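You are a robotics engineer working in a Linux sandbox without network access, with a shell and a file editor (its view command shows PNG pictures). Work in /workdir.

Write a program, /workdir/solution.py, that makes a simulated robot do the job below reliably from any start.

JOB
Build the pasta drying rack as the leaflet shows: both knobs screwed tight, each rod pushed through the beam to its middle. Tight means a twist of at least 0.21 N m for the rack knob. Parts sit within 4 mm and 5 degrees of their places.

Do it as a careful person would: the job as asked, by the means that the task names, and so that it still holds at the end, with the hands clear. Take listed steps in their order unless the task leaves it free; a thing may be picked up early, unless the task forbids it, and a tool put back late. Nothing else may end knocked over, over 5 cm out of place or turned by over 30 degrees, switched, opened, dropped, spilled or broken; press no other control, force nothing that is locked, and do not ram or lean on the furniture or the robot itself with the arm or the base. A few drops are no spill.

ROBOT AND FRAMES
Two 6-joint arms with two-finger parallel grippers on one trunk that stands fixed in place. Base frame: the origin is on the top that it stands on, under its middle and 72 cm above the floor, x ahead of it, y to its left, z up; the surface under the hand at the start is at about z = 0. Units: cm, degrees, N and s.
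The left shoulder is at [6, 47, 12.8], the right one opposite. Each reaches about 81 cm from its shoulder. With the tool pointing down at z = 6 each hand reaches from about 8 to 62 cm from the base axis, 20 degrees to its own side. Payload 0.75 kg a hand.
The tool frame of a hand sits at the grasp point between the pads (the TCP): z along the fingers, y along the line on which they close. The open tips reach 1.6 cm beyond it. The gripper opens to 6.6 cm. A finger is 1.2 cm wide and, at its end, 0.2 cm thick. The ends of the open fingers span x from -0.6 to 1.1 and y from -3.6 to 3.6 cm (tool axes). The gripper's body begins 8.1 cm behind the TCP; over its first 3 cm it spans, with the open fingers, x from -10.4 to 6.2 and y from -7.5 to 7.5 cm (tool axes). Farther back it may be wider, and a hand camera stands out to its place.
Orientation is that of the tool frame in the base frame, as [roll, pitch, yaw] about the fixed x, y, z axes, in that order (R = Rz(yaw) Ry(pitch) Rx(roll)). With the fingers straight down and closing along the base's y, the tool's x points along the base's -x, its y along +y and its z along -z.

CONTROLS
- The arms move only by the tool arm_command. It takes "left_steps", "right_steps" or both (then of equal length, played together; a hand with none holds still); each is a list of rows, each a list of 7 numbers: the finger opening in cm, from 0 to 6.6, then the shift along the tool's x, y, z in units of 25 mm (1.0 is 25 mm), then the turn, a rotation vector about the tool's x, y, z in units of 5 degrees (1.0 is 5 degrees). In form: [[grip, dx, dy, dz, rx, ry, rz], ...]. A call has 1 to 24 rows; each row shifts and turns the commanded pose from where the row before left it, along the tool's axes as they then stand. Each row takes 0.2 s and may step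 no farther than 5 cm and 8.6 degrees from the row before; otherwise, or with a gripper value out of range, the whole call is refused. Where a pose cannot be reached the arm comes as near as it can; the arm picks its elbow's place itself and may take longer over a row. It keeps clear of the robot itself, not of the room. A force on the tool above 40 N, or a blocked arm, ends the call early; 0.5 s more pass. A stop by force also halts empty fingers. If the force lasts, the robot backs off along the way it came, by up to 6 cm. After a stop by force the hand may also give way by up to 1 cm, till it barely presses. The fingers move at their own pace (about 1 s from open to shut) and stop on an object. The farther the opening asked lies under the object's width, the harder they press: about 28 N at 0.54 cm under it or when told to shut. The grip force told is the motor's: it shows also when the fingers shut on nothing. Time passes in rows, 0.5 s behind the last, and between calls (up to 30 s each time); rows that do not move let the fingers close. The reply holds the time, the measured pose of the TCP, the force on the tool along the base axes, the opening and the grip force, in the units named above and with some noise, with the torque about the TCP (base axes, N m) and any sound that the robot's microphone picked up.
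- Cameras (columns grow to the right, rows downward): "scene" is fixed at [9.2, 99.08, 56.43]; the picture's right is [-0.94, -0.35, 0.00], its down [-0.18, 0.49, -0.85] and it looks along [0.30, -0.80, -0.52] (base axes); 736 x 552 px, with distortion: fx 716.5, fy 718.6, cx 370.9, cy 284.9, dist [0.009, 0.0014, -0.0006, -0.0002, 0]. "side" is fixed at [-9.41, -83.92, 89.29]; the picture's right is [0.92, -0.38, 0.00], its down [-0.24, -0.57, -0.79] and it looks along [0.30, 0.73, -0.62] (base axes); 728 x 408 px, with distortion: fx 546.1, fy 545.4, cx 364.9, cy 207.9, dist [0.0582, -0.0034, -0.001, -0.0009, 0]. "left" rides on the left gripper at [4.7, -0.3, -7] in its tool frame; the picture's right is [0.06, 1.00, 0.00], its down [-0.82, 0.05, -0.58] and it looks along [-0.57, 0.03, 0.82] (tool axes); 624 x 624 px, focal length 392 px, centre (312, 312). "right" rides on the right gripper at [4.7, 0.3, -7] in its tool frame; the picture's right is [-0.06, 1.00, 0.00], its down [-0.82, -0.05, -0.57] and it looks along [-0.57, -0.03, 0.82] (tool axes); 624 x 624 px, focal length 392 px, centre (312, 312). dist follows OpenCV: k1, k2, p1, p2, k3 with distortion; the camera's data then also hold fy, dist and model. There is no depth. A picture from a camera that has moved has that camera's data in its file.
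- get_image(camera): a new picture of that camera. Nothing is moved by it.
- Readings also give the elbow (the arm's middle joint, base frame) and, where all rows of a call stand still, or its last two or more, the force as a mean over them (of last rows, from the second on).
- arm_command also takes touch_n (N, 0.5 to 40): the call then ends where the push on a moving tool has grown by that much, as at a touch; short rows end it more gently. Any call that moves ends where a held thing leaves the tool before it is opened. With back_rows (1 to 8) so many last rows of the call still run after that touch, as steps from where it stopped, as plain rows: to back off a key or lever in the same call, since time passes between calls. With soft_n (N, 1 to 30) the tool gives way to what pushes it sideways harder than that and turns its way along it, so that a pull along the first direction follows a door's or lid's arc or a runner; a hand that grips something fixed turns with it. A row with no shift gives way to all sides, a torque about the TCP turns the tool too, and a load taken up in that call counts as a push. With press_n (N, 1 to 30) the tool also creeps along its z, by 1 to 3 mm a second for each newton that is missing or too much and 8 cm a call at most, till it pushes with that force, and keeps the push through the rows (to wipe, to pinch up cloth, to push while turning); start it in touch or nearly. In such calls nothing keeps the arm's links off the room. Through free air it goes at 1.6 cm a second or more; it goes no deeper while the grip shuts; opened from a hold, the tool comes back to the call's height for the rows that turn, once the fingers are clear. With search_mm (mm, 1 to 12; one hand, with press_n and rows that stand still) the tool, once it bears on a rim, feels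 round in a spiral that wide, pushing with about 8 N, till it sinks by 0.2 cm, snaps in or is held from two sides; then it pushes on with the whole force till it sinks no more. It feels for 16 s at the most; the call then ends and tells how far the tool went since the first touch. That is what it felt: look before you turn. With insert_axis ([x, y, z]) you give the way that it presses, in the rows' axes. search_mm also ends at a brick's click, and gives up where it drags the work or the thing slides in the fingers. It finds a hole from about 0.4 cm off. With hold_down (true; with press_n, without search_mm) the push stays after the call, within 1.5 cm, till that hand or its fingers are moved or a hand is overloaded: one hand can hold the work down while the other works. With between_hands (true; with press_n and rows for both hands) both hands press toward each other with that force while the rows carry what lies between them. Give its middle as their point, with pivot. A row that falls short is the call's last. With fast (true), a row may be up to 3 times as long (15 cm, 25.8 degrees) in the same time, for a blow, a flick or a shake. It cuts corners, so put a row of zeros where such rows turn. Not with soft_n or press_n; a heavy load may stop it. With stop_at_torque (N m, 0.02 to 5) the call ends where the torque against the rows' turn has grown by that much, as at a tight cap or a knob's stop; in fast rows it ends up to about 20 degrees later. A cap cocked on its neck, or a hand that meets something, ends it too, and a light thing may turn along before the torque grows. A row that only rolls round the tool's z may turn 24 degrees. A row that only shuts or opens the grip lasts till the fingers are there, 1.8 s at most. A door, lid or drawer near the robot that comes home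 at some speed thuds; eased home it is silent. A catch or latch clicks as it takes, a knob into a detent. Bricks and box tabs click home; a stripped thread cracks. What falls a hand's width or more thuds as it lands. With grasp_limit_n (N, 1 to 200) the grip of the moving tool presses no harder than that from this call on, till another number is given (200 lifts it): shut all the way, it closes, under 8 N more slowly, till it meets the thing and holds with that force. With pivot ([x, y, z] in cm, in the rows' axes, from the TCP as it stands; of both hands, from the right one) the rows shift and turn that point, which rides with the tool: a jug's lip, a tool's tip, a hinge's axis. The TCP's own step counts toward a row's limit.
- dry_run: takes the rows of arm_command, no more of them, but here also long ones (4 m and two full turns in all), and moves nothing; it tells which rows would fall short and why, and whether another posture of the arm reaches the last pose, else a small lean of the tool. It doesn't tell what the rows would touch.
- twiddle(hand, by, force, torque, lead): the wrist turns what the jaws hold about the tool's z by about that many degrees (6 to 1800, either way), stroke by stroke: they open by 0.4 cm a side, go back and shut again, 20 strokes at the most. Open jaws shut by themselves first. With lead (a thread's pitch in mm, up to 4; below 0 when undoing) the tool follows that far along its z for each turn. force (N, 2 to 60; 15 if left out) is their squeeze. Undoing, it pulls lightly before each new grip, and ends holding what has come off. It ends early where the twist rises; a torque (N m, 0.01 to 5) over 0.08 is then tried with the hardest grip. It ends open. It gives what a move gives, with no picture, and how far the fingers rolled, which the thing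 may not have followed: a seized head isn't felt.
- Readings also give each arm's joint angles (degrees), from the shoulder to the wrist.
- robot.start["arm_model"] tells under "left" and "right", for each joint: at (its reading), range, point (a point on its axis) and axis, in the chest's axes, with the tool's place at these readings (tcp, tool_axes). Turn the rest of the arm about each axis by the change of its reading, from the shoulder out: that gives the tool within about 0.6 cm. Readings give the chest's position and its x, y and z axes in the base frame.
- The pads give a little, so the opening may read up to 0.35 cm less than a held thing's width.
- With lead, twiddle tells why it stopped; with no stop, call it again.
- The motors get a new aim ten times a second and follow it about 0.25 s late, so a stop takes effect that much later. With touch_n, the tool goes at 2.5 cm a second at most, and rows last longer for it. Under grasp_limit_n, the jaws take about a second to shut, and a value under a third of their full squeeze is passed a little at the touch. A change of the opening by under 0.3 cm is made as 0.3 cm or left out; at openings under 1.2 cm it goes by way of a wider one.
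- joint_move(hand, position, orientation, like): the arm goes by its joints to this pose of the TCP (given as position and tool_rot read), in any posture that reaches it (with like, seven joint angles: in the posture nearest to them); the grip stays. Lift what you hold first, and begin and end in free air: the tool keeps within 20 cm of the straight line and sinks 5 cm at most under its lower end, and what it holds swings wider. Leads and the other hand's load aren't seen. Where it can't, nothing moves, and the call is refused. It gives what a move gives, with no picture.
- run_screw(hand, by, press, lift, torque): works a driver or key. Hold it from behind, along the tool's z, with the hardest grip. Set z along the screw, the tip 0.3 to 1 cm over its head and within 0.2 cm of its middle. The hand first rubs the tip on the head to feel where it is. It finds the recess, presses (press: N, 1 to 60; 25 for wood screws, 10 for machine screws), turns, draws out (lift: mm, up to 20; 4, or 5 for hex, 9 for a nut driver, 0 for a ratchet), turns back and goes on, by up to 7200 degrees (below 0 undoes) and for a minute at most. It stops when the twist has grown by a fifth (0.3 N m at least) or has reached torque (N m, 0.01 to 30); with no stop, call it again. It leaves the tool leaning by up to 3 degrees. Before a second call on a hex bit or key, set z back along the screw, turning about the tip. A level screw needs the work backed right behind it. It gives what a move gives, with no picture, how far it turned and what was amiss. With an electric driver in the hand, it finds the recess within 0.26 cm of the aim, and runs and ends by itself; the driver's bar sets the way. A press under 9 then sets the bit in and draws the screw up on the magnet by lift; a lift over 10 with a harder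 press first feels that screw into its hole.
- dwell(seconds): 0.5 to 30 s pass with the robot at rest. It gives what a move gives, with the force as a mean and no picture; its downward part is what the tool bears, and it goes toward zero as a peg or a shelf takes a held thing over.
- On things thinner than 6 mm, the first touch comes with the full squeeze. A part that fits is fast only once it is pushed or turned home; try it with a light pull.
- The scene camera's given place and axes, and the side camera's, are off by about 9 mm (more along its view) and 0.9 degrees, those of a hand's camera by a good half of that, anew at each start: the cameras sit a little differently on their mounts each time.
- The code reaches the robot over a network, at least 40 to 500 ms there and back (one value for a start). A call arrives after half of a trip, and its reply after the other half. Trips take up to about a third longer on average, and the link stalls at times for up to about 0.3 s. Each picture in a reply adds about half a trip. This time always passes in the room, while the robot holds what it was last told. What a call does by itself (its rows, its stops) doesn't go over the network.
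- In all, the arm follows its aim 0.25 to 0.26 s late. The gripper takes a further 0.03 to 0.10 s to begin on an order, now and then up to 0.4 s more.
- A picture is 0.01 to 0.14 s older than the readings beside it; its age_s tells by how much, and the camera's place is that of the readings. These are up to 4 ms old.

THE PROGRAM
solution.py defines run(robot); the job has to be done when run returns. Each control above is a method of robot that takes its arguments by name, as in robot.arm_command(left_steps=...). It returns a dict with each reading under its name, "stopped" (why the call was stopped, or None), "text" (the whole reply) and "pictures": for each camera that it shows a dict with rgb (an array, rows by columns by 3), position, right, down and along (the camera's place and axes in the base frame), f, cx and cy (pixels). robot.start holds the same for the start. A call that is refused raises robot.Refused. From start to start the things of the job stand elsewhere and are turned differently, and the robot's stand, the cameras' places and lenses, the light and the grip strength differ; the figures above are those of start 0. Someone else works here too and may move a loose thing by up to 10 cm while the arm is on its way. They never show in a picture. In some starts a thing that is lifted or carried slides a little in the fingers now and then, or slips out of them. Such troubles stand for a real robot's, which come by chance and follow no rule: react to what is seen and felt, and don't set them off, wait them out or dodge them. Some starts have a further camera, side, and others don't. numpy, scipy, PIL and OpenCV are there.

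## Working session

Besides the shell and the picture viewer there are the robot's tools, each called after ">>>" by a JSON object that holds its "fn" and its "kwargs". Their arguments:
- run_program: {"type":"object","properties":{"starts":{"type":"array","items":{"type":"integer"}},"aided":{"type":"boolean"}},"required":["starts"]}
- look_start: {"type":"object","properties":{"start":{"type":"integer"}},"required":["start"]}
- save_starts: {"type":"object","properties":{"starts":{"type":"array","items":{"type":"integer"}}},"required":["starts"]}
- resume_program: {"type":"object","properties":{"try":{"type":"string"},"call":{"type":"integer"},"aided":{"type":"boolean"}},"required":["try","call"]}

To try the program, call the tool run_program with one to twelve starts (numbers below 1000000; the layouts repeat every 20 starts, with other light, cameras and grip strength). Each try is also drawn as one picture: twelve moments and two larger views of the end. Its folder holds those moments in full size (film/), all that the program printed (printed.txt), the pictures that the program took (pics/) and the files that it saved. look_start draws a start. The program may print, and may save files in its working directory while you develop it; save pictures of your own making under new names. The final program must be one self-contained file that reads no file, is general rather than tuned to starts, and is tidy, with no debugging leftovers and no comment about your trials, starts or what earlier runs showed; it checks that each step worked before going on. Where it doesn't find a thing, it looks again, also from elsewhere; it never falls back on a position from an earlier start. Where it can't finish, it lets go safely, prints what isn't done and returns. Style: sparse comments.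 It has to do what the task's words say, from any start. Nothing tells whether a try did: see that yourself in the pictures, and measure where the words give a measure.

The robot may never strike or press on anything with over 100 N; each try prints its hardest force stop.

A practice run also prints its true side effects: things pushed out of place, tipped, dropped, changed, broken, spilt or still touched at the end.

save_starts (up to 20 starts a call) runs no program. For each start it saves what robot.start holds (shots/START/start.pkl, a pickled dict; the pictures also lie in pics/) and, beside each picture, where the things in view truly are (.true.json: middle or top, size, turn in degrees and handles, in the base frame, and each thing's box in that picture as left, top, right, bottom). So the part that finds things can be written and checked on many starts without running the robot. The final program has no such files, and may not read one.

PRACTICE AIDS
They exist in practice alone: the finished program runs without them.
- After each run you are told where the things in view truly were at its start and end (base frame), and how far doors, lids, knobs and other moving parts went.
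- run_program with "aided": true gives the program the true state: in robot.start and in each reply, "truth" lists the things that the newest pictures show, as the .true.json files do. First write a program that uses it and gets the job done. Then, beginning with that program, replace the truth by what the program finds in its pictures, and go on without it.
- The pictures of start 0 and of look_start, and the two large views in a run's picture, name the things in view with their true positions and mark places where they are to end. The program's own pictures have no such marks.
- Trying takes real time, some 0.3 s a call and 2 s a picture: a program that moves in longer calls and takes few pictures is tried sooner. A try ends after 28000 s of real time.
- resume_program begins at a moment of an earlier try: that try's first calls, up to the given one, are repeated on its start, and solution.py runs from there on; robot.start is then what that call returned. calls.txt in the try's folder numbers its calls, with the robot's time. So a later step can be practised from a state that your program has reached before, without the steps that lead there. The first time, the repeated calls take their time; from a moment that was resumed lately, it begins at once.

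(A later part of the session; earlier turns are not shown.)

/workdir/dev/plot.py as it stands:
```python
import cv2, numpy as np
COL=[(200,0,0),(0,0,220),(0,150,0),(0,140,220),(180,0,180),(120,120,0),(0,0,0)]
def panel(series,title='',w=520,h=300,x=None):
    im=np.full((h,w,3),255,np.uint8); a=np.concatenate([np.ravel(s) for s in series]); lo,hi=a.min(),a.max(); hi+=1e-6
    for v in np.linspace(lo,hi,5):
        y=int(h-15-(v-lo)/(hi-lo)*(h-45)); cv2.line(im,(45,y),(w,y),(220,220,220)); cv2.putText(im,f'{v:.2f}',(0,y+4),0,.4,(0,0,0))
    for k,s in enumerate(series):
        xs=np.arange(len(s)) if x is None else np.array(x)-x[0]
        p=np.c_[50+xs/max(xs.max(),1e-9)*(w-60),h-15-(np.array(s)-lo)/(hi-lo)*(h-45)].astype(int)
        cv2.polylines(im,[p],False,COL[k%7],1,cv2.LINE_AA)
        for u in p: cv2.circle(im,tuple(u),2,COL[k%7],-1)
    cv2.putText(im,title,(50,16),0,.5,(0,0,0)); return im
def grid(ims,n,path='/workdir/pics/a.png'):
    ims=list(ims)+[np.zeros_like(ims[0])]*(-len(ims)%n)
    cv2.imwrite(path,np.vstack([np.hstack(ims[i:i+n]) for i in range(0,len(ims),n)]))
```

```bash
cd /workdir; ls; wc -l src/*.py dev/*.py; cat src/a_geometry.py src/b_shapes.py src/c_vision.py
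```

```text
dev
pics
runs
shots
solution.py
src
start0
   89 src/a_geometry.py
  108 src/b_shapes.py
  151 src/c_vision.py
  188 src/d_arm.py
  135 src/d_planning.py
   89 src/e_cell.py
   58 src/f_job.py
   67 dev/ba.py
   54 dev/kit.py
   54 dev/lab.py
    8 dev/m.py
    4 dev/p.py
   15 dev/plot.py
   12 dev/t1.py
    6 dev/t10.py
    6 dev/t11.py
    9 dev/t12.py
   63 dev/t2.py
   39 dev/t3.py
    7 dev/t4.py
    6 dev/t5.py
   25 dev/t6.py
   14 dev/t7.py
   62 dev/t8.py
   84 dev/t9.py
   77 dev/vis.py
 1430 total
"""Builds the pasta drying rack: posts, beam, knobs, rods. Lengths in cm, angles in degrees."""
import itertools

import cv2
import numpy as np
from scipy.linalg import block_diag
from scipy.spatial.transform import Rotation

X, Y, Z = np.eye(3)
DOWN = np.diag([-1.0, 1.0, -1.0])
inv = np.linalg.inv
norm = np.linalg.norm


class Trouble(Exception):
    """A step did not work and may be tried again."""


def unit(v):
    return v / np.maximum(norm(v, axis=-1, keepdims=True), 1e-9)


def rot(vector):
    return cv2.Rodrigues(np.radians(np.asarray(vector, float)))[0]


def turn_of(R):
    return Rotation.from_matrix(R).as_rotvec(degrees=True)


def pose(R=None, p=(0, 0, 0)):
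    M = np.eye(4)
    M[:3, :3] = np.eye(3) if R is None else R
    M[:3, 3] = p
    return M


def shift(*p):
    return pose(None, np.ravel(p))


def twist(x):
    return pose(rot(x[3:]), x[:3])


def untwist(M):
    return np.r_[M[:3, 3], turn_of(M[:3, :3])]


def apply(M, P):
    return np.asarray(P) @ M[:3, :3].T + M[:3, 3]


def blend(A, B, s):
    return pose(rot(s * turn_of(B[:3, :3] @ A[:3, :3].T)) @ A[:3, :3], A[:3, 3] + s * (B - A)[:3, 3])


def square(R):
    u, _, v = np.linalg.svd(R)
    return u @ v


def heading(v):
    return np.degrees(np.arctan2(v[1], v[0]))


def angle(a, b):
    return np.degrees(np.arctan2(norm(np.cross(a, b)), np.dot(a, b)))


def swing(a, b):
    """The least rotation that takes one direction to another."""
    return rot(unit(np.cross(a, b)) * angle(a, b))


def about(point, R):
    return pose(R, point - R @ point)


def spin(axis, degrees):
    """Rotation matrices about a base axis, for an array of angles."""
    a = np.radians(degrees)
    i, j = (axis + 1) % 3, (axis + 2) % 3
    R = np.zeros(np.shape(a) + (3, 3))
    R[..., axis, axis] = 1
    R[..., i, i] = R[..., j, j] = np.cos(a)
    R[..., j, i] = np.sin(a)
    R[..., i, j] = -np.sin(a)
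    return R


# Outlines. A row holds: point, tangent, the normals of the two faces that meet, rounding, kind.

WOOD, SOCKET, HOLE, ROUND, RIM, STEEL = range(6)


def edge(a, b, rounding, n1, n2, kind, step=0.4):
    count = max(4, int(norm(b - a) / step))
    points = a + np.outer((np.arange(count) + 0.5) / count, b - a)
    return np.hstack([points, np.tile(np.r_[unit(b - a), n1, n2, rounding, kind], (count, 1))])


def box_outline(size, rounding, centre=(0, 0, 0)):
    half, axes, rows = np.array(size) / 2 - rounding, np.eye(3), []
    for k, s, t in itertools.product(range(3), (-1, 1), (-1, 1)):
        n1, n2 = s * axes[k - 1], t * axes[k - 2]
        middle, along = centre + half * (n1 + n2), half * axes[k]
        rows.append(edge(middle - along, middle + along, rounding, n1, n2, WOOD, 0.4 if half[k] > 3 else 0.2))
    return np.vstack(rows)


def socket_outline(centre):
    rows = []
    for n in (X, -X, Y, -Y):
        middle, along = centre - n * 1.33 - Z * 0.2, np.cross(n, Z) * 0.9
        rows.append(edge(middle - along, middle + along, 0.2, Z, n, SOCKET, 0.15))
    return np.vstack(rows)


def ring(centre, axis, radius, kind, rounding=0.0, count=16):
    u = unit(np.cross(axis, [0.3, 0.5, 0.8]))
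    a = np.arange(count) * 2 * np.pi / count
    out = np.outer(np.cos(a), u) + np.outer(np.sin(a), np.cross(axis, u))
    return np.hstack([centre + radius * out, np.cross(axis, out), np.tile(axis, (count, 1)),
                      -out if kind == HOLE else out, np.tile([rounding, kind], (count, 1))])


def cylinder_outline(a, b, radius, kind, step=0.4):
    return np.vstack([edge(a, b, radius, 0 * X, 0 * X, kind, step), edge(b, a, radius, 0 * X, 0 * X, kind, step)])


def contour(rows, eye):
    """The outline's points as seen from eye, their outward normals, and which of them show."""
    point, tangent, n1, n2, rounding, kind = rows[:, :3], rows[:, 3:6], rows[:, 6:9], rows[:, 9:12], rows[:, 12], rows[:, 13]
    sight = unit(eye - point)
    out = unit(np.cross(tangent, sight))
    out[np.sum(out * (n2 + n1 * (kind != HOLE)[:, None]), 1) < 0] *= -1
    face1, face2 = np.sum(sight * n1, 1), np.sum(sight * n2, 1)
    shows = (np.sum(out * n1, 1) > -0.01) & (np.sum(out * n2, 1) > -0.01)
    shows = np.where(kind == HOLE, face1 > 0.72, shows)
    shows &= (kind != SOCKET) | (face1 > 0.3) & (face2 < -0.1)
    return point + rounding[:, None] * out, out, shows


SOCKET_Y, SOCKET_DEPTH = 14.0, 2.1
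POST_LENGTH, STUD_LENGTH = 22.0, 3.9
HOLE_YS = 3.6 * np.arange(-3, 4)
ROD_LENGTH = 24.0

SIZES = {"base": (11, 32, 2.6), "beam": (2.8, 32, 2.8), "post": (2.2, 2.2, POST_LENGTH),
         "rod": (ROD_LENGTH, 1, 1), "knob": (3, 3, 2.4)}
OUTLINES = {
    "base": np.vstack([box_outline(SIZES["base"], 0.4)] +
                      [socket_outline(s * SOCKET_Y * Y + 1.3 * Z) for s in (-1, 1)]),
    "beam": np.vstack([box_outline(SIZES["beam"], 0.2)] +
                      [ring(s * SOCKET_Y * Y + 1.29 * n, n, 0.365, HOLE) for s in (-1, 1) for n in (Z, -Z)] +
                      [ring(y * Y + 1.285 * n, n, 0.535, HOLE) for y in HOLE_YS for n in (X, -X)]),
    "post": box_outline(SIZES["post"], 0.15),
    "rod": np.vstack([cylinder_outline(-11.8 * X, 11.8 * X, 0.5, ROUND)] +
                     [ring(11.9 * n, n, 0.4, RIM, 0.1) for n in (X, -X)]),
}


class Part:
    """A rigid part: lying in the room, or held, when its place is kept in the tool's frame."""

    def __init__(self, kind, place):
        self.kind, self.place, self.holder = kind, place, None
        self.half = np.array(SIZES[kind]) / 2
        self.outline = OUTLINES.get(kind)

    @property
    def pose(self):
        return self.holder.tool @ self.place if self.holder else self.place

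    @pose.setter
    def pose(self, M):
        self.place = inv(self.holder.tool) @ M if self.holder else M

    @property
    def box(self):
        stud = Z * STUD_LENGTH / 2 * (self.kind == "post")
        return self.pose @ shift(stud), self.half + stud

    def hand_to(self, arm):
        M = self.pose
        self.holder = arm
        self.pose = M

    def hides(self, eye, points):
        """Which of the points lie behind this part."""
        back = inv(self.pose)
        eye, ray = apply(back, eye), apply(back, points) - apply(back, eye)
        ray[np.abs(ray) < 1e-9] = 1e-9
        t = (np.array([-1, 1])[:, None, None] * (self.half + 0.1) - eye) / ray
        enter, leave = t.min(0).max(1), t.max(0).min(1)
        return (enter < leave) & (leave > 0) & (enter < 1 - 0.3 / norm(ray, axis=1))


# Seeing

# One finger as the hand camera sees it, in the tool's frame with y counted from its pad.
FINGER = np.array([[0.8, 0, 1.65], [-0.2, 0, 1.65], [-2.2, 0.5, -5.5], [-2.2, 0.5, -9],
                   [-2.2, 12, -9], [1.4, 12, -2.4], [1.4, 3.0, -2.4], [0.8, 0.2, 1.65]])


def sample(image, pixels):
    pixels = pixels.astype(np.float32)
    return cv2.remap(image, pixels[..., 0], pixels[..., 1], cv2.INTER_LINEAR)


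class View:
    """One picture of a hand camera."""

    def __init__(self, arm, picture):
        self.arm, self.joints, self.rgb = arm, arm.read_joints, picture["rgb"]
        self.pose = arm.tool @ arm.mount
        self.focus, self.centre = picture["f"], np.array([picture["cx"], picture["cy"]]) - 0.5
        red, green, blue = cv2.split(cv2.GaussianBlur(self.rgb.astype(np.float32), (0, 0), 0.7))
        self.grey = (red + green + blue) / 3
        self.chroma = (red - blue) / (red + blue + 20)
        self.red = (red - green) / (red + green + 20)
        glare = np.clip((red - 225) / 25, 0, 1)
        self.wood = np.clip((self.chroma - 0.07) / 0.16 + 0.7 * glare, 0, 1)
        self.warmth = red - blue + 25 * glare
        self.free = self.clear_of_fingers(arm)

    def clear_of_fingers(self, arm):
        free = np.ones(self.grey.shape, np.uint8)
        for side in (-1, 1):
            corners = self.project(apply(arm.tool, (FINGER + Y * arm.width / 2) * [1, side, 1]))
            cv2.fillPoly(free, [corners.round().astype(np.int32)], 0)
        margin = 9 if arm.calibrated else 41
        return cv2.erode(free, np.ones((margin, margin), np.uint8)).astype(np.float32)

    def pixels(self, P):
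        return self.focus * P[..., :2] / np.maximum(P[..., 2:], 0.5) + self.centre

    def project(self, points):
        return self.pixels(apply(inv(self.pose), points))

    def rays(self, pixels):
        flat = (np.asarray(pixels, float) - self.centre) / self.focus
        return unit(np.concatenate([flat, np.ones_like(flat[..., :1])], -1) @ self.pose[:3, :3].T)

    def seek(self, pixels, normals, kinds, reach):
        """Offsets along the normals to the picture's edges; where one was found; where one could be."""
        offsets = np.arange(-reach - 3, reach + 3.01, 0.5)
        grid = pixels[:, None] + normals[:, None] * offsets[:, None]
        across = normals[:, None, ::-1] * [1, -1]

        def fall(image, span, scale=lambda p: p):
            profile = scale(sum(sample(image, grid + k * across) for k in (-1, 0, 1)) / 3)
            return np.pad(profile[:, :-2 * span] - profile[:, 2 * span:], ((0, 0), (span, span)))

        dark = np.isin(kinds, (SOCKET, HOLE))[:, None]
        coarse = np.where(dark, 1.5 * fall(self.grey, 3, lambda p: np.log(p + 20)), fall(self.wood, 3))
        fine = np.where(dark, fall(self.grey, 2), fall(self.warmth, 2))
        free = sample(self.free, grid) > 0.99
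        free = np.pad(free[:, :-12] & free[:, 6:-6] & free[:, 12:], ((0, 0), (6, 6)))
        rows = np.arange(len(pixels))
        k = np.argmax(coarse * free * np.exp(-0.5 * (offsets / (0.8 * reach)) ** 2), 1)
        open_view = free[:, len(offsets) // 2]
        found = open_view & free[rows, k] & (coarse[rows, k] > 0.2)
        k = np.argmax(np.where(np.abs(np.arange(len(offsets)) - k[:, None]) <= 3, fine, -1e9), 1)
        k = np.clip(k, 1, len(offsets) - 2)
        before, peak, after = (fine[rows, k + d] for d in (-1, 0, 1))
        found &= (peak > before) & (peak >= after)
        return offsets[k] + 0.25 * (before - after) / np.where(found, before - 2 * peak + after, -1), found, open_view

    def edges_of(self, part, others, reach):
        """The part's outline rows that should show, with the edge points and normals found for them."""
        M = inv(self.pose) @ part.pose
        points, out, shows = contour(part.outline, inv(M)[:3, 3])
        P = apply(M, points)
        shows &= (P[:, 2] > 2) & np.all(np.abs(self.pixels(P) - self.centre) < self.centre - 3, 1)
        for other in others:
            if other is not part:
                shows &= ~other.hides(self.pose[:3, 3], apply(part.pose, points))
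        rows, P, out = part.outline[shows], P[shows], out[shows] @ M[:3, :3].T
        if not len(rows):
            return rows, P[:, :2], P[:, :2], 0
        pixels = self.pixels(P)
        normals = unit(self.pixels(P + 0.01 * rows[:, 3:6] @ M[:3, :3].T) - pixels)[:, ::-1] * [1, -1]
        normals[np.sum((self.pixels(P + 0.01 * out) - pixels) * normals, 1) < 0] *= -1
        offsets, found, open_view = self.seek(pixels, normals, rows[:, 13], reach)
        return rows[found], (pixels + normals * offsets[:, None])[found], normals[found], open_view.sum()


def misfit(view, part, rows, targets, normals):
    """Distances of the outline from its edge points, and their slopes for a twist of part and camera."""
    M = inv(view.pose) @ part.pose
    points = contour(rows, inv(M)[:3, 3])[0]
    P = apply(M, points)
    depth = np.maximum(P[:, 2:], 0.5)
    slope = view.focus / depth * np.c_[normals, -np.sum(normals * P[:, :2] / depth, 1)]
    local = slope @ M[:3, :3]
    return (np.sum((view.pixels(P) - targets) * normals, 1),
            np.c_[local, np.radians(np.cross(points, local))], -np.c_[slope, np.radians(np.cross(P, slope))])


FIXED = (1e-4,) * 6
STEADY = (0.04,) * 3 + (0.06,) * 3


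def spread_about(frame, part, spread):
    """The covariance, in the part's frame, of shifts and turns that are independent in another frame."""
    M = inv(part.pose) @ frame
    carry = np.kron(np.eye(2), M[:3, :3])
    carry[:3, 3:] = np.radians(np.cross(M[:3, 3], M[:3, :3].T).T)
    return carry @ np.diag(np.square(spread)) @ carry.T


class Fit:
    """Moves parts and cameras, each within its spread, till the outlines lie on the pictures' edges."""

    def __init__(self, views, spreads, others=(), camera=STEADY, reaches=(12, 8, 5, 3, 3)):
        parts = list(spreads)
        things = parts + list(views)
        priors = [thing.pose for thing in things]
        spreads = [spreads[p] for p in parts] + [camera] * len(views)
        weights = block_diag(*[inv(s if np.ndim(s) == 2 else np.diag(np.square(s))) for s in spreads])
        for reach in reaches:
            found = {(i, j): view.edges_of(part, [*parts, *others], reach)
                     for i, part in enumerate(parts) for j, view in enumerate(views, len(parts))}
            for scale in np.array([0.8, 0.4, 0.25, 0.17]) * reach:
                drift = np.concatenate([untwist(inv(prior) @ thing.pose) for prior, thing in zip(priors, things)])
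                hessian, gradient = weights.copy(), weights @ drift
                self.matched, self.expected = {p: [] for p in parts}, dict.fromkeys(parts, 0)
                for (i, j), (rows, targets, normals, expected) in found.items():
                    error, *slopes = misfit(things[j], parts[i], rows, targets, normals)
                    slopes, block = np.hstack(slopes), np.r_[6 * i:6 * i + 6, 6 * j:6 * j + 6]
                    weight = 1 / (1 + (error / scale) ** 2) ** 2 / (1 + scale ** 2)
                    hessian[np.ix_(block, block)] += slopes.T @ (slopes * weight[:, None])
                    gradient[block] += slopes.T @ (weight * error)
                    self.matched[parts[i]].append(rows[np.abs(error) < 1.0])
                    self.expected[parts[i]] += expected
                for thing, x in zip(things, np.linalg.solve(hessian, -gradient).reshape(-1, 6)):
                    thing.pose = thing.pose @ twist(x)
        self.matched = {p: np.vstack(rows) for p, rows in self.matched.items()}
        covariance = inv(hessian)
        self.covariance = {thing: covariance[6 * i:6 * i + 6, 6 * i:6 * i + 6] for i, thing in enumerate(things)}

    def share(self, part):
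        return len(self.matched[part]) / max(self.expected[part], 30)

    def doubt(self, part):
        return np.sqrt(np.diag(self.covariance[part]))
```

```bash
cd /workdir; cat src/d_arm.py src/d_planning.py
```

```text
# Arms

class Arm:
    """One arm. Its poses are true ones: the readings corrected by the joints' biases, found by calibration."""

    def __init__(self, cell, name):
        self.cell, self.name = cell, name
        start = cell.reading
        model, picture = start["arm_model"][name], start["pictures"][name]
        self.used = [0, 1, 3, 4, 5, 6]
        shoulder, elbow, wrist = np.array(model["point"])[[1, 3, 5]]
        self.shoulder = shoulder + start["chest position"]
        self.lengths = norm([elbow - shoulder, wrist - elbow, model["tcp"] - wrist], axis=1)
        self.signs = np.array([model["axis"][0][2], 1, 1] * 2).round()
        self.signs[5] = self.signs[0]
        self.limits = np.array(model["range"])[self.used]
        upper = rot(-Z * self.signs[0] * model["at"][0]) @ (elbow - shoulder)
        self.crook = np.degrees(np.arctan2(upper[0], upper[2])) - model["at"][1]
        self.bias, self.offset, self.calibrated = np.zeros(6), np.zeros(3), False
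        self.refresh()
        self.grip, self.command = min(6.6, self.width), self.tool
        axes = square(np.column_stack([picture["right"], picture["down"], picture["along"]]))
        self.mount = self.given_mount = inv(self.tool) @ pose(axes, picture["position"])
        # A joint comes to rest off its aim by its sag, less its frictional play along the way it moved.
        self.lag = np.c_[[0, 0.6, 0.4, 0, 0.1, 0], [0.2, 0.7, 0.45, 0.25, 0.2, 0.25]]
        self.lag_doubt = np.tile(np.diag([0.5, 0.15]) ** 2, (6, 1, 1))

    def refresh(self):
        """Takes in the readings; joint angles and tool pose together are finer than either."""
        read = {key: self.cell.reading[f"{self.name}_{key}"]
                for key in ("joint angles", "tool_rot", "position", "width", "force", "grasp_force")}
        q = np.array(read["joint angles"])[self.used] * self.signs
        told = pose(Rotation.from_euler("xyz", read["tool_rot"], degrees=True).as_matrix(), read["position"])
        misses = np.array([untwist(M) for M in inv(told) @ self.tool_at(q + np.eye(7, 6, -1) * 0.1, 0)]) * np.repeat([4, 1], 3)
        slopes = (misses[1:] - misses[0]) / 0.1
        self.read_joints = q - np.linalg.solve(slopes @ slopes.T + np.eye(6), slopes @ misses[0])
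        self.joints = self.read_joints + self.bias
        self.tool = self.tool_at(self.joints)
        self.width, self.force, self.squeeze = read["width"], np.array(read["force"]), read["grasp_force"]

    def links(self, q, offset=None):
        """Elbow, wrist and tool pose, for one posture or an array of them."""
        q = np.moveaxis(np.asarray(q, float), -1, 0)
        plane = spin(2, q[0])
        elbow = self.shoulder + (self.offset if offset is None else offset)
        elbow = elbow + self.lengths[0] * (plane @ spin(1, q[1] + self.crook))[..., 2]
        fore = plane @ spin(1, q[1] + q[2])
        wrist = elbow + self.lengths[1] * fore[..., 2]
        tool = np.zeros(wrist.shape[:-1] + (4, 4))
        tool[..., :3, :3] = fore @ spin(2, q[3]) @ spin(1, q[4]) @ spin(2, q[5])
        tool[..., :3, 3] = wrist + self.lengths[2] * tool[..., :3, 2]
        tool[..., 3, 3] = 1
        return elbow, wrist, tool

    def tool_at(self, q, offset=None):
        return self.links(q, offset)[2]

    def posture(self, tool, slack=0):
        """The joint angles for a tool pose, elbow up and wrist bent; None where it is out of reach."""
        upper, fore, hand = self.lengths
        wrist = tool[:3, 3] - hand * tool[:3, 2] - self.shoulder - self.offset
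        far = norm(wrist)
        if not 12 < far < upper + fore - 0.02:
            return None
        lean = angle(Z, wrist) - np.degrees(np.arccos((upper ** 2 + far ** 2 - fore ** 2) / (2 * upper * far)))
        bend = 180 - np.degrees(np.arccos((upper ** 2 + fore ** 2 - far ** 2) / (2 * upper * fore)))
        R = (spin(2, heading(wrist)) @ spin(1, lean + bend)).T @ tool[:3, :3]
        q = np.array([heading(wrist), lean - self.crook, bend + self.crook,
                      heading(R[:, 2]), angle(Z, R[:, 2]), heading([-R[2, 0], R[2, 1]])])
        return q if self.slack(q) > slack else None

    def slack(self, q):
        """Degrees to spare before a joint limit, or a straight wrist or elbow."""
        q = q - self.bias
        return min(np.min(q - self.limits[:, 0]) - 3, np.min(self.limits[:, 1] - q) - 3, q[..., 4].min() - 14,
                   q[..., 2].min() - self.crook - 12)

    def look(self):
        return View(self, self.cell.picture(self.name))

    def send(self, rows, **options):
        for first in range(0, len(rows), 24):
            steps = np.round(rows[first:first + 24], 5)
            stopped = self.cell.call("arm_command", **{self.name + "_steps": steps.tolist()}, **options)["stopped"]
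            for row in steps:
                self.command = self.command @ twist(row[1:] * np.repeat([2.5, 5], 3))
            if stopped or "press_n" in options:
                self.command = self.tool_at(self.read_joints, 0)
                return stopped
        return None

    def drive(self, path, free=True, rest=0, **options):
        """Through these postures, one a row, with the joints' sag and play allowed for."""
        before = self.joints
        way = np.tanh(np.diff([before, *path], axis=0) * len(path) / 0.04)
        aims = path - self.bias - self.lag[:, 0] + way * self.lag[:, 1]
        rows, last = [], self.command
        for goal in self.tool_at(aims, 0):
            x = untwist(inv(last) @ goal)
            count = int(max(norm(x[:3]) / 4.9, norm(x[3:]) / 8.5)) + 1
            for after in [blend(last, goal, (k + 1) / count) for k in range(count)]:
                rows.append([self.grip, *untwist(inv(last) @ after) / np.repeat([2.5, 5], 3)])
                last = after
        stopped = self.send(rows + [[self.grip] + [0] * 6] * rest, **options)
        self.lag_doubt += np.diag(np.square([0.02, 0.01] + np.array([0.02, 0.003]) * np.abs(self.joints - before).max()))
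        if free and not stopped:
            went = self.joints - ([before] * 5 + list(path))[-6]
            self.learn_lag(self.read_joints - aims[-1], np.where(np.abs(went) > 0.05, np.sign(went), way[-1].round()))
        return stopped

    def learn_lag(self, offsets, ways):
        for j in np.flatnonzero(ways):
            slope, doubt = np.array([1, -ways[j]]), self.lag_doubt[j]
            gain = doubt @ slope / (slope @ doubt @ slope + 0.05 ** 2)
            self.lag[j] += gain * np.clip(offsets[j] - slope @ self.lag[j], -1.5, 1.5)
            doubt -= np.outer(gain, slope @ doubt)
        self.lag[:, 1] = np.clip(self.lag[:, 1], 0.05, 1.5)

    def line(self, goal, speed):
        x = untwist(inv(self.tool) @ goal)
        count = int(max(norm(x[:3]) / speed, norm(x[3:]) / (3 * speed))) + 1
        return [blend(self.tool, goal, (k + 1) / count) for k in range(count)]

    def trace(self, tools, **options):
        path = [self.posture(tool, -7) for tool in tools]
        if any(q is None for q in path) or np.abs(np.diff([self.joints] + path, axis=0)).max() > 60:
            raise Trouble(f"the {self.name} arm cannot reach {tools[-1][:3, 3].round()}")
        return self.drive(np.array(path), **options)

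    def move(self, goal, speed=1.5, **options):
        """Straight to a pose, by at most speed cm a row."""
        return self.trace(self.line(goal, speed), **options)

    def follow(self, path):
        """Along straight lines in joint space."""
        postures = []
        for a, b in zip([self.joints] + path, path):
            ends = self.tool_at(np.linspace(a, b, 9))
            count = int(max(np.abs(b - a).max() / 6, norm(np.diff(ends[:, :3, 3], axis=0), axis=1).sum() / 3)) + 2
            s = np.arange(1, count + 1) / count
            postures += list(a + np.outer(s - 0.1 * np.sin(2 * np.pi * s), b - a))
        return self.drive(np.array(postures))

    def settle(self, goal, point=(0, 0, 0), within=0.08, tries=6):
        """Nudges the hand till a point of the tool's frame is where it would be at the goal."""
        for _ in range(tries):
            if norm(apply(goal, point) - apply(self.tool, point)) < within and norm(untwist(inv(goal) @ self.tool)[3:]) < 0.5:
                return True
            self.trace(self.line(goal, 0.5), rest=2)
        return False

    def jaws(self, opening, **options):
        self.grip = opening
        self.send([[opening, 0, 0, 0, 0, 0, 0]], **options)
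        self.lag_doubt[:, 0, 0] += 0.1 ** 2


def calibrate(arms, sightings, base):
    """Joint biases, camera mounts and the base's place, from where the cameras stood relative to the base."""
    start = base.pose
    spreads = np.r_[20, 20, 40, ([1, 0.6, 0.6, 3, 3, 4] + [0.5, 0.5, 0.8, 0.6, 0.6, 0.6] + [0.1] * 3) * len(arms)]

    def unpack(x):
        return dict(zip(arms, x[3:].reshape(-1, 15))), start @ twist([x[0], x[1], 0, 0, 0, x[2]])

    def residuals(x):
        own, place = unpack(x)
        out = [x / spreads]
        for view, seen, whiten in sightings:
            a = own[view.arm]
            camera = view.arm.tool_at(view.joints + a[:6], a[12:]) @ view.arm.given_mount @ twist(a[6:12])
            out.append(whiten @ untwist(inv(place @ seen) @ camera))
        return np.concatenate(out)

    x = np.concatenate([np.zeros(3)] + [np.r_[arm.bias, untwist(inv(arm.given_mount) @ arm.mount), arm.offset] for arm in arms])
    for _ in range(6):
        r = residuals(x)
        misses = norm(r[len(x):].reshape(-1, 6), axis=1)
        weight = np.r_[np.ones(len(x)), np.repeat(1 / np.hypot(1, misses / 4), 6)]
        slopes = np.array([residuals(x + step) - r for step in np.eye(len(x)) * 1e-3]).T / 1e-3
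        x -= np.linalg.lstsq(slopes * weight[:, None], r * weight)[0]
    own, base.pose = unpack(x)
    for arm, a in own.items():
        arm.bias, arm.mount, arm.offset = a[:6], arm.given_mount @ twist(a[6:12]), a[12:]
        arm.refresh()
    return misses


# Keeping clear. Arms and loads are balls (x, y, z, radius); everything else is boxes.

FINGER_BALLS = np.array([[0.0, 0.1, 1.35, 0.25], [0.6, 0.1, 1.35, 0.25], [-0.2, 0.4, 0.3, 0.4], [0.7, 0.4, 0.3, 0.4],
                         [-0.5, 0.9, -1.3, 0.8], [0.7, 0.9, -1.3, 0.8], [-0.9, 1.6, -3.3, 1.3], [0.8, 1.6, -3.3, 1.3],
                         [-0.9, 2.0, -5.3, 1.5], [0.8, 2.0, -5.3, 1.5]])
HAND_BALLS = np.array([[0, y, -7.4, 1.9] for y in (-6, -3, 0, 3, 6)] +
                      [[0, 0, -10.5, 3.7], [0, 0, -14, 3.4], [0, 0, -17, 3.3],
                       [-8.2, 0, -11.6, 3.1], [-4.8, 0, -11.6, 2.2], [5.0, 0, -7.8, 1.6]])


def box_distance(M, half, balls):
    d = np.abs(apply(inv(M), balls[..., :3])) - half
    return norm(np.maximum(d, 0), axis=-1) + np.minimum(d.max(-1), 0) - balls[..., 3]


def ball_distance(a, b):
    return (norm(a[..., :, None, :3] - b[..., None, :, :3], axis=-1) - a[..., :, None, 3] - b[..., None, :, 3]).min((-1, -2))


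def part_balls(part):
    k = np.argmax(part.half)
    radius = np.sort(part.half)[1] * (1.0 if part.kind in ("rod", "knob") else 1.3)
    reach = part.half[k] - radius
    along = np.linspace(-reach, reach + STUD_LENGTH * (part.kind == "post"), int(reach) + 1)
    return np.c_[np.outer(along, np.eye(3)[k]), np.full(len(along), radius)]


def moved(M, balls):
    centres = np.einsum("...ij,nj->...ni", M[..., :3, :3], balls[:, :3]) + M[..., None, :3, 3]
    return np.concatenate([centres, np.broadcast_to(balls[:, 3:], centres.shape[:-1] + (1,))], -1)


def hand_balls(opening):
    finger = FINGER_BALLS + [0, opening / 2, 0, 0]
    return np.vstack([finger, finger * [1, -1, 1, 1], HAND_BALLS])


def link_balls(a, b):
    centres = a[..., None, :] + np.linspace(0, 1, 7)[:, None] * (b - a)[..., None, :]
    return np.concatenate([centres, np.full(centres.shape[:-1] + (1,), 3.4)], -1)


class Room:
    """What is known to stand on the table, and ways for the arms between it."""

    def __init__(self, arms):
        self.arms, self.parts, self.fixtures = arms, [], {}
        self.random = np.random.default_rng(0)
        self.fixtures["mast"] = (shift(-2, 0, 30), np.array([6, 4.5, 30]))
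        for arm in arms:
            self.fixtures[arm.name] = (shift(arm.shoulder * [1, 1, 0]), np.array([7, 7, 9]))

    def load(self, arm):
        return [part for part in self.parts if part.holder is arm]

    def balls(self, arm, q, opening=None, skip=()):
        elbow, wrist, tool = arm.links(q)
        hand = [hand_balls(arm.width if opening is None else opening)]
        hand += [moved(part.place, part_balls(part)) for part in self.load(arm) if part not in skip]
        return moved(tool, np.vstack(hand)), link_balls(elbow, wrist), link_balls(arm.shoulder + 0 * elbow, elbow)

    def clearance(self, arm, q, opening=None, skip=(), table=True):
        """The least gap around the arm and its load, for one posture or an array of them."""
        hand, fore, upper = self.balls(arm, q, opening, skip)
        body = np.concatenate([hand, fore], -2)
        boxes = [box for name, box in self.fixtures.items() if name not in skip]
        boxes += [part.box for part in self.parts if part.holder is None and part not in skip]
        gaps = [box_distance(M, half, body).min(-1) for M, half in boxes] + [ball_distance(hand, upper)]
        if table:
            gaps.append((body[..., 2] - body[..., 3]).min(-1))
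        for other in self.arms:
            if other is not arm and other not in skip:
                gaps.append(ball_distance(body, np.vstack(self.balls(other, other.joints, None, skip))) - 1)
        return np.min(gaps, 0)

    def route(self, arm, goal, skip=(), margin=2.5):
        """Postures that lead to the goal in straight, clear legs."""
        start = arm.joints
        ends = [(q, self.clearance(arm, q, skip=skip)) for q in (start, goal)]

        def clear(a, b):
            qs = np.linspace(a, b, int(np.abs(b - a).max() / 2) + 2)
            need = np.min([gap - 0.3 + 0.1 * np.abs(qs - q).max(1) for q, gap in ends], 0)
            return np.all(self.clearance(arm, qs, skip=skip) > np.minimum(need, margin))

        if clear(start, goal):
            return [goal]
        trees, best = [[[start]], [[goal]]], []
        for k in range(900):
            spread = np.array([1, 1, 1, 1.5, 1.2, 1.5]) * min(10 + k / 5, 40)
            via = start + self.random.random() * (goal - start) + self.random.normal(size=6) * spread
            if arm.slack(via) < 3 or self.clearance(arm, via, skip=skip) < margin:
                continue
            legs = [next((path + [via] for path in sorted(tree, key=lambda p: norm(p[-1] - via) + 30 * len(p))[:3]
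                          if clear(path[-1], via)), None) for tree in trees]
            if all(legs):
                best.append(legs[0] + legs[1][-2::-1])
                if len(best) == 5:
                    break
            else:
                for tree, leg in zip(trees, legs):
                    tree += [leg] if leg else []
        if not best:
            raise Trouble(f"no clear way for the {arm.name} arm")
        return min(best, key=lambda path: norm(np.diff(path, axis=0), axis=1).sum())[1:]

    def fits(self, arm, tool, gap=1.0, opening=None, skip=(), table=True):
        q = arm.posture(tool)
        return q is not None and self.clearance(arm, q, opening, skip, table) > gap

    def travel(self, arm, tool, skip=()):
        goal = arm.posture(tool)
        if goal is None:
            raise Trouble(f"the {arm.name} arm cannot reach {tool[:3, 3].round()}")
        stopped = arm.follow(self.route(arm, goal, skip))
        if stopped:
            raise Trouble(f"the {arm.name} arm was stopped: {stopped}")

    def vantage(self, arm, target, distance, direction, stray=50):
        """A clear tool pose whose camera looks at the target, past the fingers, about along the direction."""
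        sight = rot(-17 * Y) @ Z
        options = []
        for k in range(260):
            along = rot(self.random.normal(size=3) * stray * k / 500) @ unit(np.asarray(direction, float))
            R = rot(along * self.random.uniform(-180, 180)) @ swing(sight, along)
            tool = pose(R, target - distance * along - R @ arm.mount[:3, 3])
            q = arm.posture(tool, 4)
            if q is not None:
                options.append((angle(along, direction) + 0.06 * norm(q - arm.joints), tool))
        for _, tool in sorted(options, key=lambda option: option[0]):
            if self.fits(arm, tool, 3.0):
                return tool
        raise Trouble(f"the {arm.name} camera finds no place to look from")
```

```bash
cd /workdir; cat src/e_cell.py src/f_job.py dev/lab.py solution.py
```

```text
# The cell: both arms, the room, and what every step needs

LYING = (1e-3, 1, 1, 5, 0.05, 0.05)
ON_TABLE = (1, 1, 0.05, 0.1, 0.1, 5)
WIDE = (20, 12, 8, 5, 3, 3)
HOMES = {"left": pose(DOWN, (24, 56, 30)), "right": pose(DOWN, (26, -26, 24))}


class Cell:
    def __init__(self, robot):
        self.robot, self.reading = robot, robot.start
        self.arms = self.left, self.right = Arm(self, "left"), Arm(self, "right")
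        self.room = Room(self.arms)

    def call(self, name, **arguments):
        self.reading = getattr(self.robot, name)(**arguments)
        for arm in self.arms:
            arm.refresh()
        return self.reading

    def picture(self, camera):
        return self.robot.get_image(camera=camera)["pictures"][camera]

    def park(self, arm):
        if norm((arm.tool - HOMES[arm.name])[:3, 3]) > 3:
            self.room.travel(arm, HOMES[arm.name])

    def look_from(self, arm, tool):
        self.room.travel(arm, tool)
        self.call("dwell", seconds=0.5)
        return arm.look()

    def look_at(self, arm, target, distance, direction, stray=50):
        return self.look_from(arm, self.room.vantage(arm, target, distance, direction, stray))

    def fit(self, views, spreads, **options):
        return Fit(views, spreads, self.room.parts, **options)

    def locate(self, view, part):
        """Refines the place of a part that lies on the table; False where it is not there."""
        before = part.pose
        level = pose(None, part.pose[:3, 3])
        fit = self.fit([view], {part: spread_about(level, part, ON_TABLE)}, reaches=WIDE)
        if fit.share(part) > 0.55:
            return True
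        part.pose = before
        return False

    def pick(self, arm, part, grasps, opening, width):
        """Takes a part from the table by the first of its grasps that is clear."""
        def choose():
            for grasp in grasps(part):
                if (self.room.fits(arm, grasp, 0.2, opening, [part], table=False)
                        and self.room.fits(arm, shift(5 * Z) @ grasp, 0.5, opening)):
                    return grasp
            raise Trouble(f"no grip on the {part.kind}")

        arm.jaws(opening)
        view = self.look_at(arm, part.pose[:3, 3], 26, -Z)
        if not self.locate(view, part):
            raise Trouble(f"the {part.kind} is not where it was")
        grasp = choose()
        view = self.look_from(arm, shift(5 * Z) @ grasp)
        if arm.move(shift(0.5 * Z) @ grasp, 0.8):
            raise Trouble(f"something is in the way of the {part.kind}")
        arm.move(grasp, 0.3, rest=1)
        arm.jaws(0)
        if abs(arm.width - width) > 0.3:
            arm.jaws(opening)
            arm.move(shift(5 * Z) @ grasp)
            raise Trouble(f"missed the {part.kind}")
        part.hand_to(arm)

    def in_hand(self, part):
        """Measures how a held part sits between the pads."""
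        arm, M = part.holder, part.place
        across = M[:3, np.argmax(np.abs(M[1, :3]))]
        M = about(Z, swing(across, Y * np.sign(across[1]))) @ M
        part.place = shift(-M[1, 3] * Y) @ M
        spread = spread_about(arm.tool @ shift(Z), part, (0.4, 0.15, 0.4, 0.3, 4, 0.6))
        fit = self.fit([arm.look()], {part: spread}, camera=FIXED)
        return fit

    def let_go(self, part, opening):
        arm = part.holder
        part.hand_to(None)
        arm.jaws(opening)


# The job

class Job(Cell):
    def socket(self, side):
        return self.base.pose @ shift(0, side * SOCKET_Y, 1.3)

    def post_grasps(self, post):
        for lean, yaw in itertools.product((36, 28, 18), (0, 4, -4, 8, -8, 12, -12)):
            along = heading(post.pose[:3, 2]) + yaw
            centre = apply(post.pose, -4 * Z)
            yield pose(rot(along * Z) @ rot(lean * Y) @ rot(180 * Z) @ DOWN, (*centre[:2], 2.1))

    def set_post(self, post, side):
        arm, room, base = self.left, self.room, self.base
        self.pick(arm, post, self.post_grasps, 5.0, 2.13)
        arm.move(shift(8 * Z) @ arm.tool)

        def holding(turn, *foot):
            upright = swing(post.place[:3, 2], Z)
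            R = rot(Z * (turn - heading(upright @ post.place[:3, np.argmax(np.abs(post.place[1, :2]))] * np.sign(post.place[1, :2].sum())))) @ upright
            return self.socket(side) @ pose(rot(turn * Z)) @ shift(*foot) @ shift(0, 0, POST_LENGTH / 2) @ inv(post.place)

        looks = ((-6, -5, 4), (-6, 5, 4), (2.2, 0, 2.5))
        for turn in (-90, 0, 90, 180):
            if all(room.fits(arm, holding(turn, *foot), 0.5, skip=[post]) for foot in looks + ((0, 0, -1.4),)):
                break
        else:
            raise Trouble("no way to the socket")
        room.travel(arm, holding(turn, *looks[0]))
        for attempt in range(6):
            views = []
            for foot in looks:
                arm.move(holding(turn, *foot), rest=2)
                if not views:
                    note("in hand", self.in_hand(post).share(post))
                views.append(arm.look())
            fit = self.fit(views, {base: (0.5, 0.5, 0.2, 0.2, 0.2, 2)}, camera=(0.02,) * 3 + (0.04,) * 3)
            note("base", fit.share(base))
            hover = holding(turn, -0.05, 0, 0.5)
            arm.move(hover, 0.5)
            arm.settle(hover, apply(post.place, -11 * Z), 0.1, 3)
            for z in (0.2, -0.2, -0.5, -0.8, -1.2):
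                arm.move(holding(turn, -0.05, 0, z), 0.1, free=z > 0)
                foot = apply(inv(self.socket(side) @ pose(rot(turn * Z))) @ post.pose, -11 * Z)
                note("foot", foot, arm.force)
                if foot[2] > z + 0.55:
                    break
            if foot[2] < -0.6:
                break
            arm.move(shift(2.5 * Z) @ arm.tool, 0.3, free=False)
        else:
            raise Trouble("the post does not go in")
        self.let_go(post, 3.0)
        post.pose = self.socket(side) @ shift(0, 0, POST_LENGTH / 2 - SOCKET_DEPTH)
        arm.jaws(5.0)
        arm.move(arm.tool @ shift(-5 * Z))
import glob, pickle, os, sys
exec(compile(''.join(open(f).read() for f in sorted(glob.glob('/workdir/src/[a-y]_*.py'))),'/tmp/all.py','exec'))
open('/tmp/all.py','w').write(''.join(open(f).read() for f in sorted(glob.glob('/workdir/src/[a-y]_*.py'))))
np.set_printoptions(suppress=True,linewidth=160,precision=2)
def note(*a): print(*[round(float(x),2) if isinstance(x,(float,np.floating)) else x for x in a])
class Counted:
    def __init__(s,robot,n=0): s.r=robot; s.n=n; s.start=robot.start; s.Refused=robot.Refused; s.last=None
    def __getattr__(s,name):
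        def f(**kw):
            out=getattr(s.r,name)(**kw); s.n+=1; s.last=out
            if out.get('stopped'): print('STOPPED',name,out['stopped'][:110])
            return out
        return f
def checkpoint(job,name):
    job.call('dwell',seconds=0.5); r=job.robot; job.robot=None
    pickle.dump((job,r.n),open(name+'.pkl','wb')); job.robot=r; print('== checkpoint',name,'call',r.n,'t',job.reading['t'])
def restore(robot,path):
    job,n=pickle.load(open('/workdir/runs/'+path+'.pkl','rb')); job.robot=Counted(robot,n); job.reading=robot.start
    for a in job.arms: a.refresh()
    return job
CAM=np.array([4.7,0,-7])
def aimed(target,dist,yaw,pitch,roll=0,off=15):
    R=rot([0,0,yaw])@rot([0,pitch,0])@rot([roll,0,0])@DOWN
    return pose(R,np.array(target)-dist*R@rot(-off*Y)@Z-R@CAM)
def overlay(view,parts,name=None,mask=True):
    im=view.rgb[:,:,::-1].copy()
    if mask: im[cv2.morphologyEx(view.free,cv2.MORPH_GRADIENT,np.ones((2,2)))>0]=(255,0,255)
    for p in parts:
        if p.outline is None: continue
        P,_,ok=contour(p.outline,apply(inv(p.pose),view.pose[:3,3])); W=apply(p.pose,P[ok])
        W=W[apply(inv(view.pose),W)[:,2]>1]
        for u in view.project(W): cv2.circle(im,tuple(int(a) for a in np.clip(u*16,-1e5,1e5)),10,(0,255,0),-1,cv2.LINE_AA,4)
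    if name: cv2.imwrite(name,im)
    return im
def truth(r,name): return [t for t in r.get('truth',[]) if name in t['name']]
def tr(c,*names):
    for n in names:
        for t in truth(c.robot.last,n): print('   truth',t['name'],t['centre'],t['yaw'],t['tilt'],t['foot_top_z'])
def extra(c): return [l for l in c.reading['text'].split('\n') if not l.startswith(('left','right','t:','chest'))]
def rd(c,a,tag=''): print(tag,'tcp',a.tool[:3,3],'F',a.force,'tq',c.reading[a.name+'_wrist_torque'],'w',a.width,a.squeeze,extra(c))
def loadcal(c,f):
    cal,B=pickle.load(open(f,'rb'))
    for a,(b,m,o) in zip(c.arms,cal): a.bias,a.mount,a.offset,a.calibrated=b,m,o,True; a.refresh()
    return Part('base',B)
def from_truth(c,T,off):
    c.posts=[];c.knobs=[];c.rods=[]
    for t in T:
        p=np.array(t['centre'])+off; R=rot(Z*((t['yaw']+180)%180-90)); n=t['name']
        if n=='rack post': c.posts.append(Part('post',pose(R@rot(Y*90),p)@shift(0,0,-1.95)))
        if n=='drilled beam': c.beam=Part('beam',pose(R,p))
        if n=='rack knob': c.knobs.append(Part('knob',pose(None,p)))
        if n=='drying rod': c.rods.append(Part('rod',pose(R,p)))
    c.room.parts=[c.base,c.beam]+c.posts+c.knobs+c.rods
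    c.room.fixtures['leaflet']=(pose(rot(-45*Y),[52,0,0])@shift(0,0,-30),np.array([60,100,30]))
import sys; sys.path.insert(0,'/workdir/dev')
from lab import *
def run(robot):
    c=Job(Counted(robot)); c.base=loadcal(c,'/workdir/runs/016_start0/cal.pkl'); L,R=c.arms
    from_truth(c,robot.start['truth'],[.9,.07,0]); c.posts.sort(key=lambda p:p.pose[1,3])
    c.park(R)
    c.set_post(c.posts[0],-1); c.set_post(c.posts[1],1)
    checkpoint(c,'posts')
    for k,(t,d,dr) in enumerate([(c.knobs[0].pose[:3,3],14,-Z),(c.knobs[0].pose[:3,3],16,[-1,-1,-.7]),(apply(c.posts[0].pose,12*Z),14,[.3,-1,-1]),(apply(c.posts[1].pose,12*Z),14,[1,0,-1])]):
        v=c.look_at(L,t,d,dr); overlay(v,c.room.parts,f'a{k}.png'); pickle.dump((v.pose,v.rgb),open(f'v{k}.pkl','wb'))
```

```bash
cd /workdir; cat dev/m.py; python dev/m.py 2 1 runs/020_start0/a0.png runs/020_start0/a1.png runs/020_start0/a2.png runs/020_start0/a3.png; ls runs; ls runs/020_start0; ls shots/0 shots/0/pics
```

```text
import sys,cv2,numpy as np
from plot import grid
n=int(sys.argv[1]); sc=float(sys.argv[2])
ims=[cv2.imread(f) for f in sys.argv[3:]]
h,w=int(ims[0].shape[0]*sc),int(ims[0].shape[1]*sc)
ims=[cv2.resize(i,(w,h),interpolation=cv2.INTER_AREA if sc<1 else cv2.INTER_CUBIC) for i in ims]
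for i,f in zip(ims,sys.argv[3:]): cv2.putText(i,f.split('/')[-1][:-4],(4,h-8),0,.5,(255,255,0),1,cv2.LINE_AA)
grid(ims,n)
002_start0
003_start0
004_start0
005_start0
005_start3
006_start0
007_start0
008_start0
008_start3
008_start5
009_start0
010_start0
011_start0
012_start0
013_start0
014_start0
015_start0
016_start0
017_start0
018_start0
019_start0
020_start0
a0.png
a1.png
a2.png
a3.png
calls.txt
film
film.png
pics
posts.pkl
printed.txt
solution.py
v0.pkl
v1.pkl
v2.pkl
v3.pkl
shots/0:
pics
start.pkl

shots/0/pics:
000_left.json
000_left.png
000_left.true.json
000_right.json
000_right.png
000_right.true.json
000_scene.json
000_scene.png
000_scene.true.json
000_side.json
000_side.png
000_side.true.json
```

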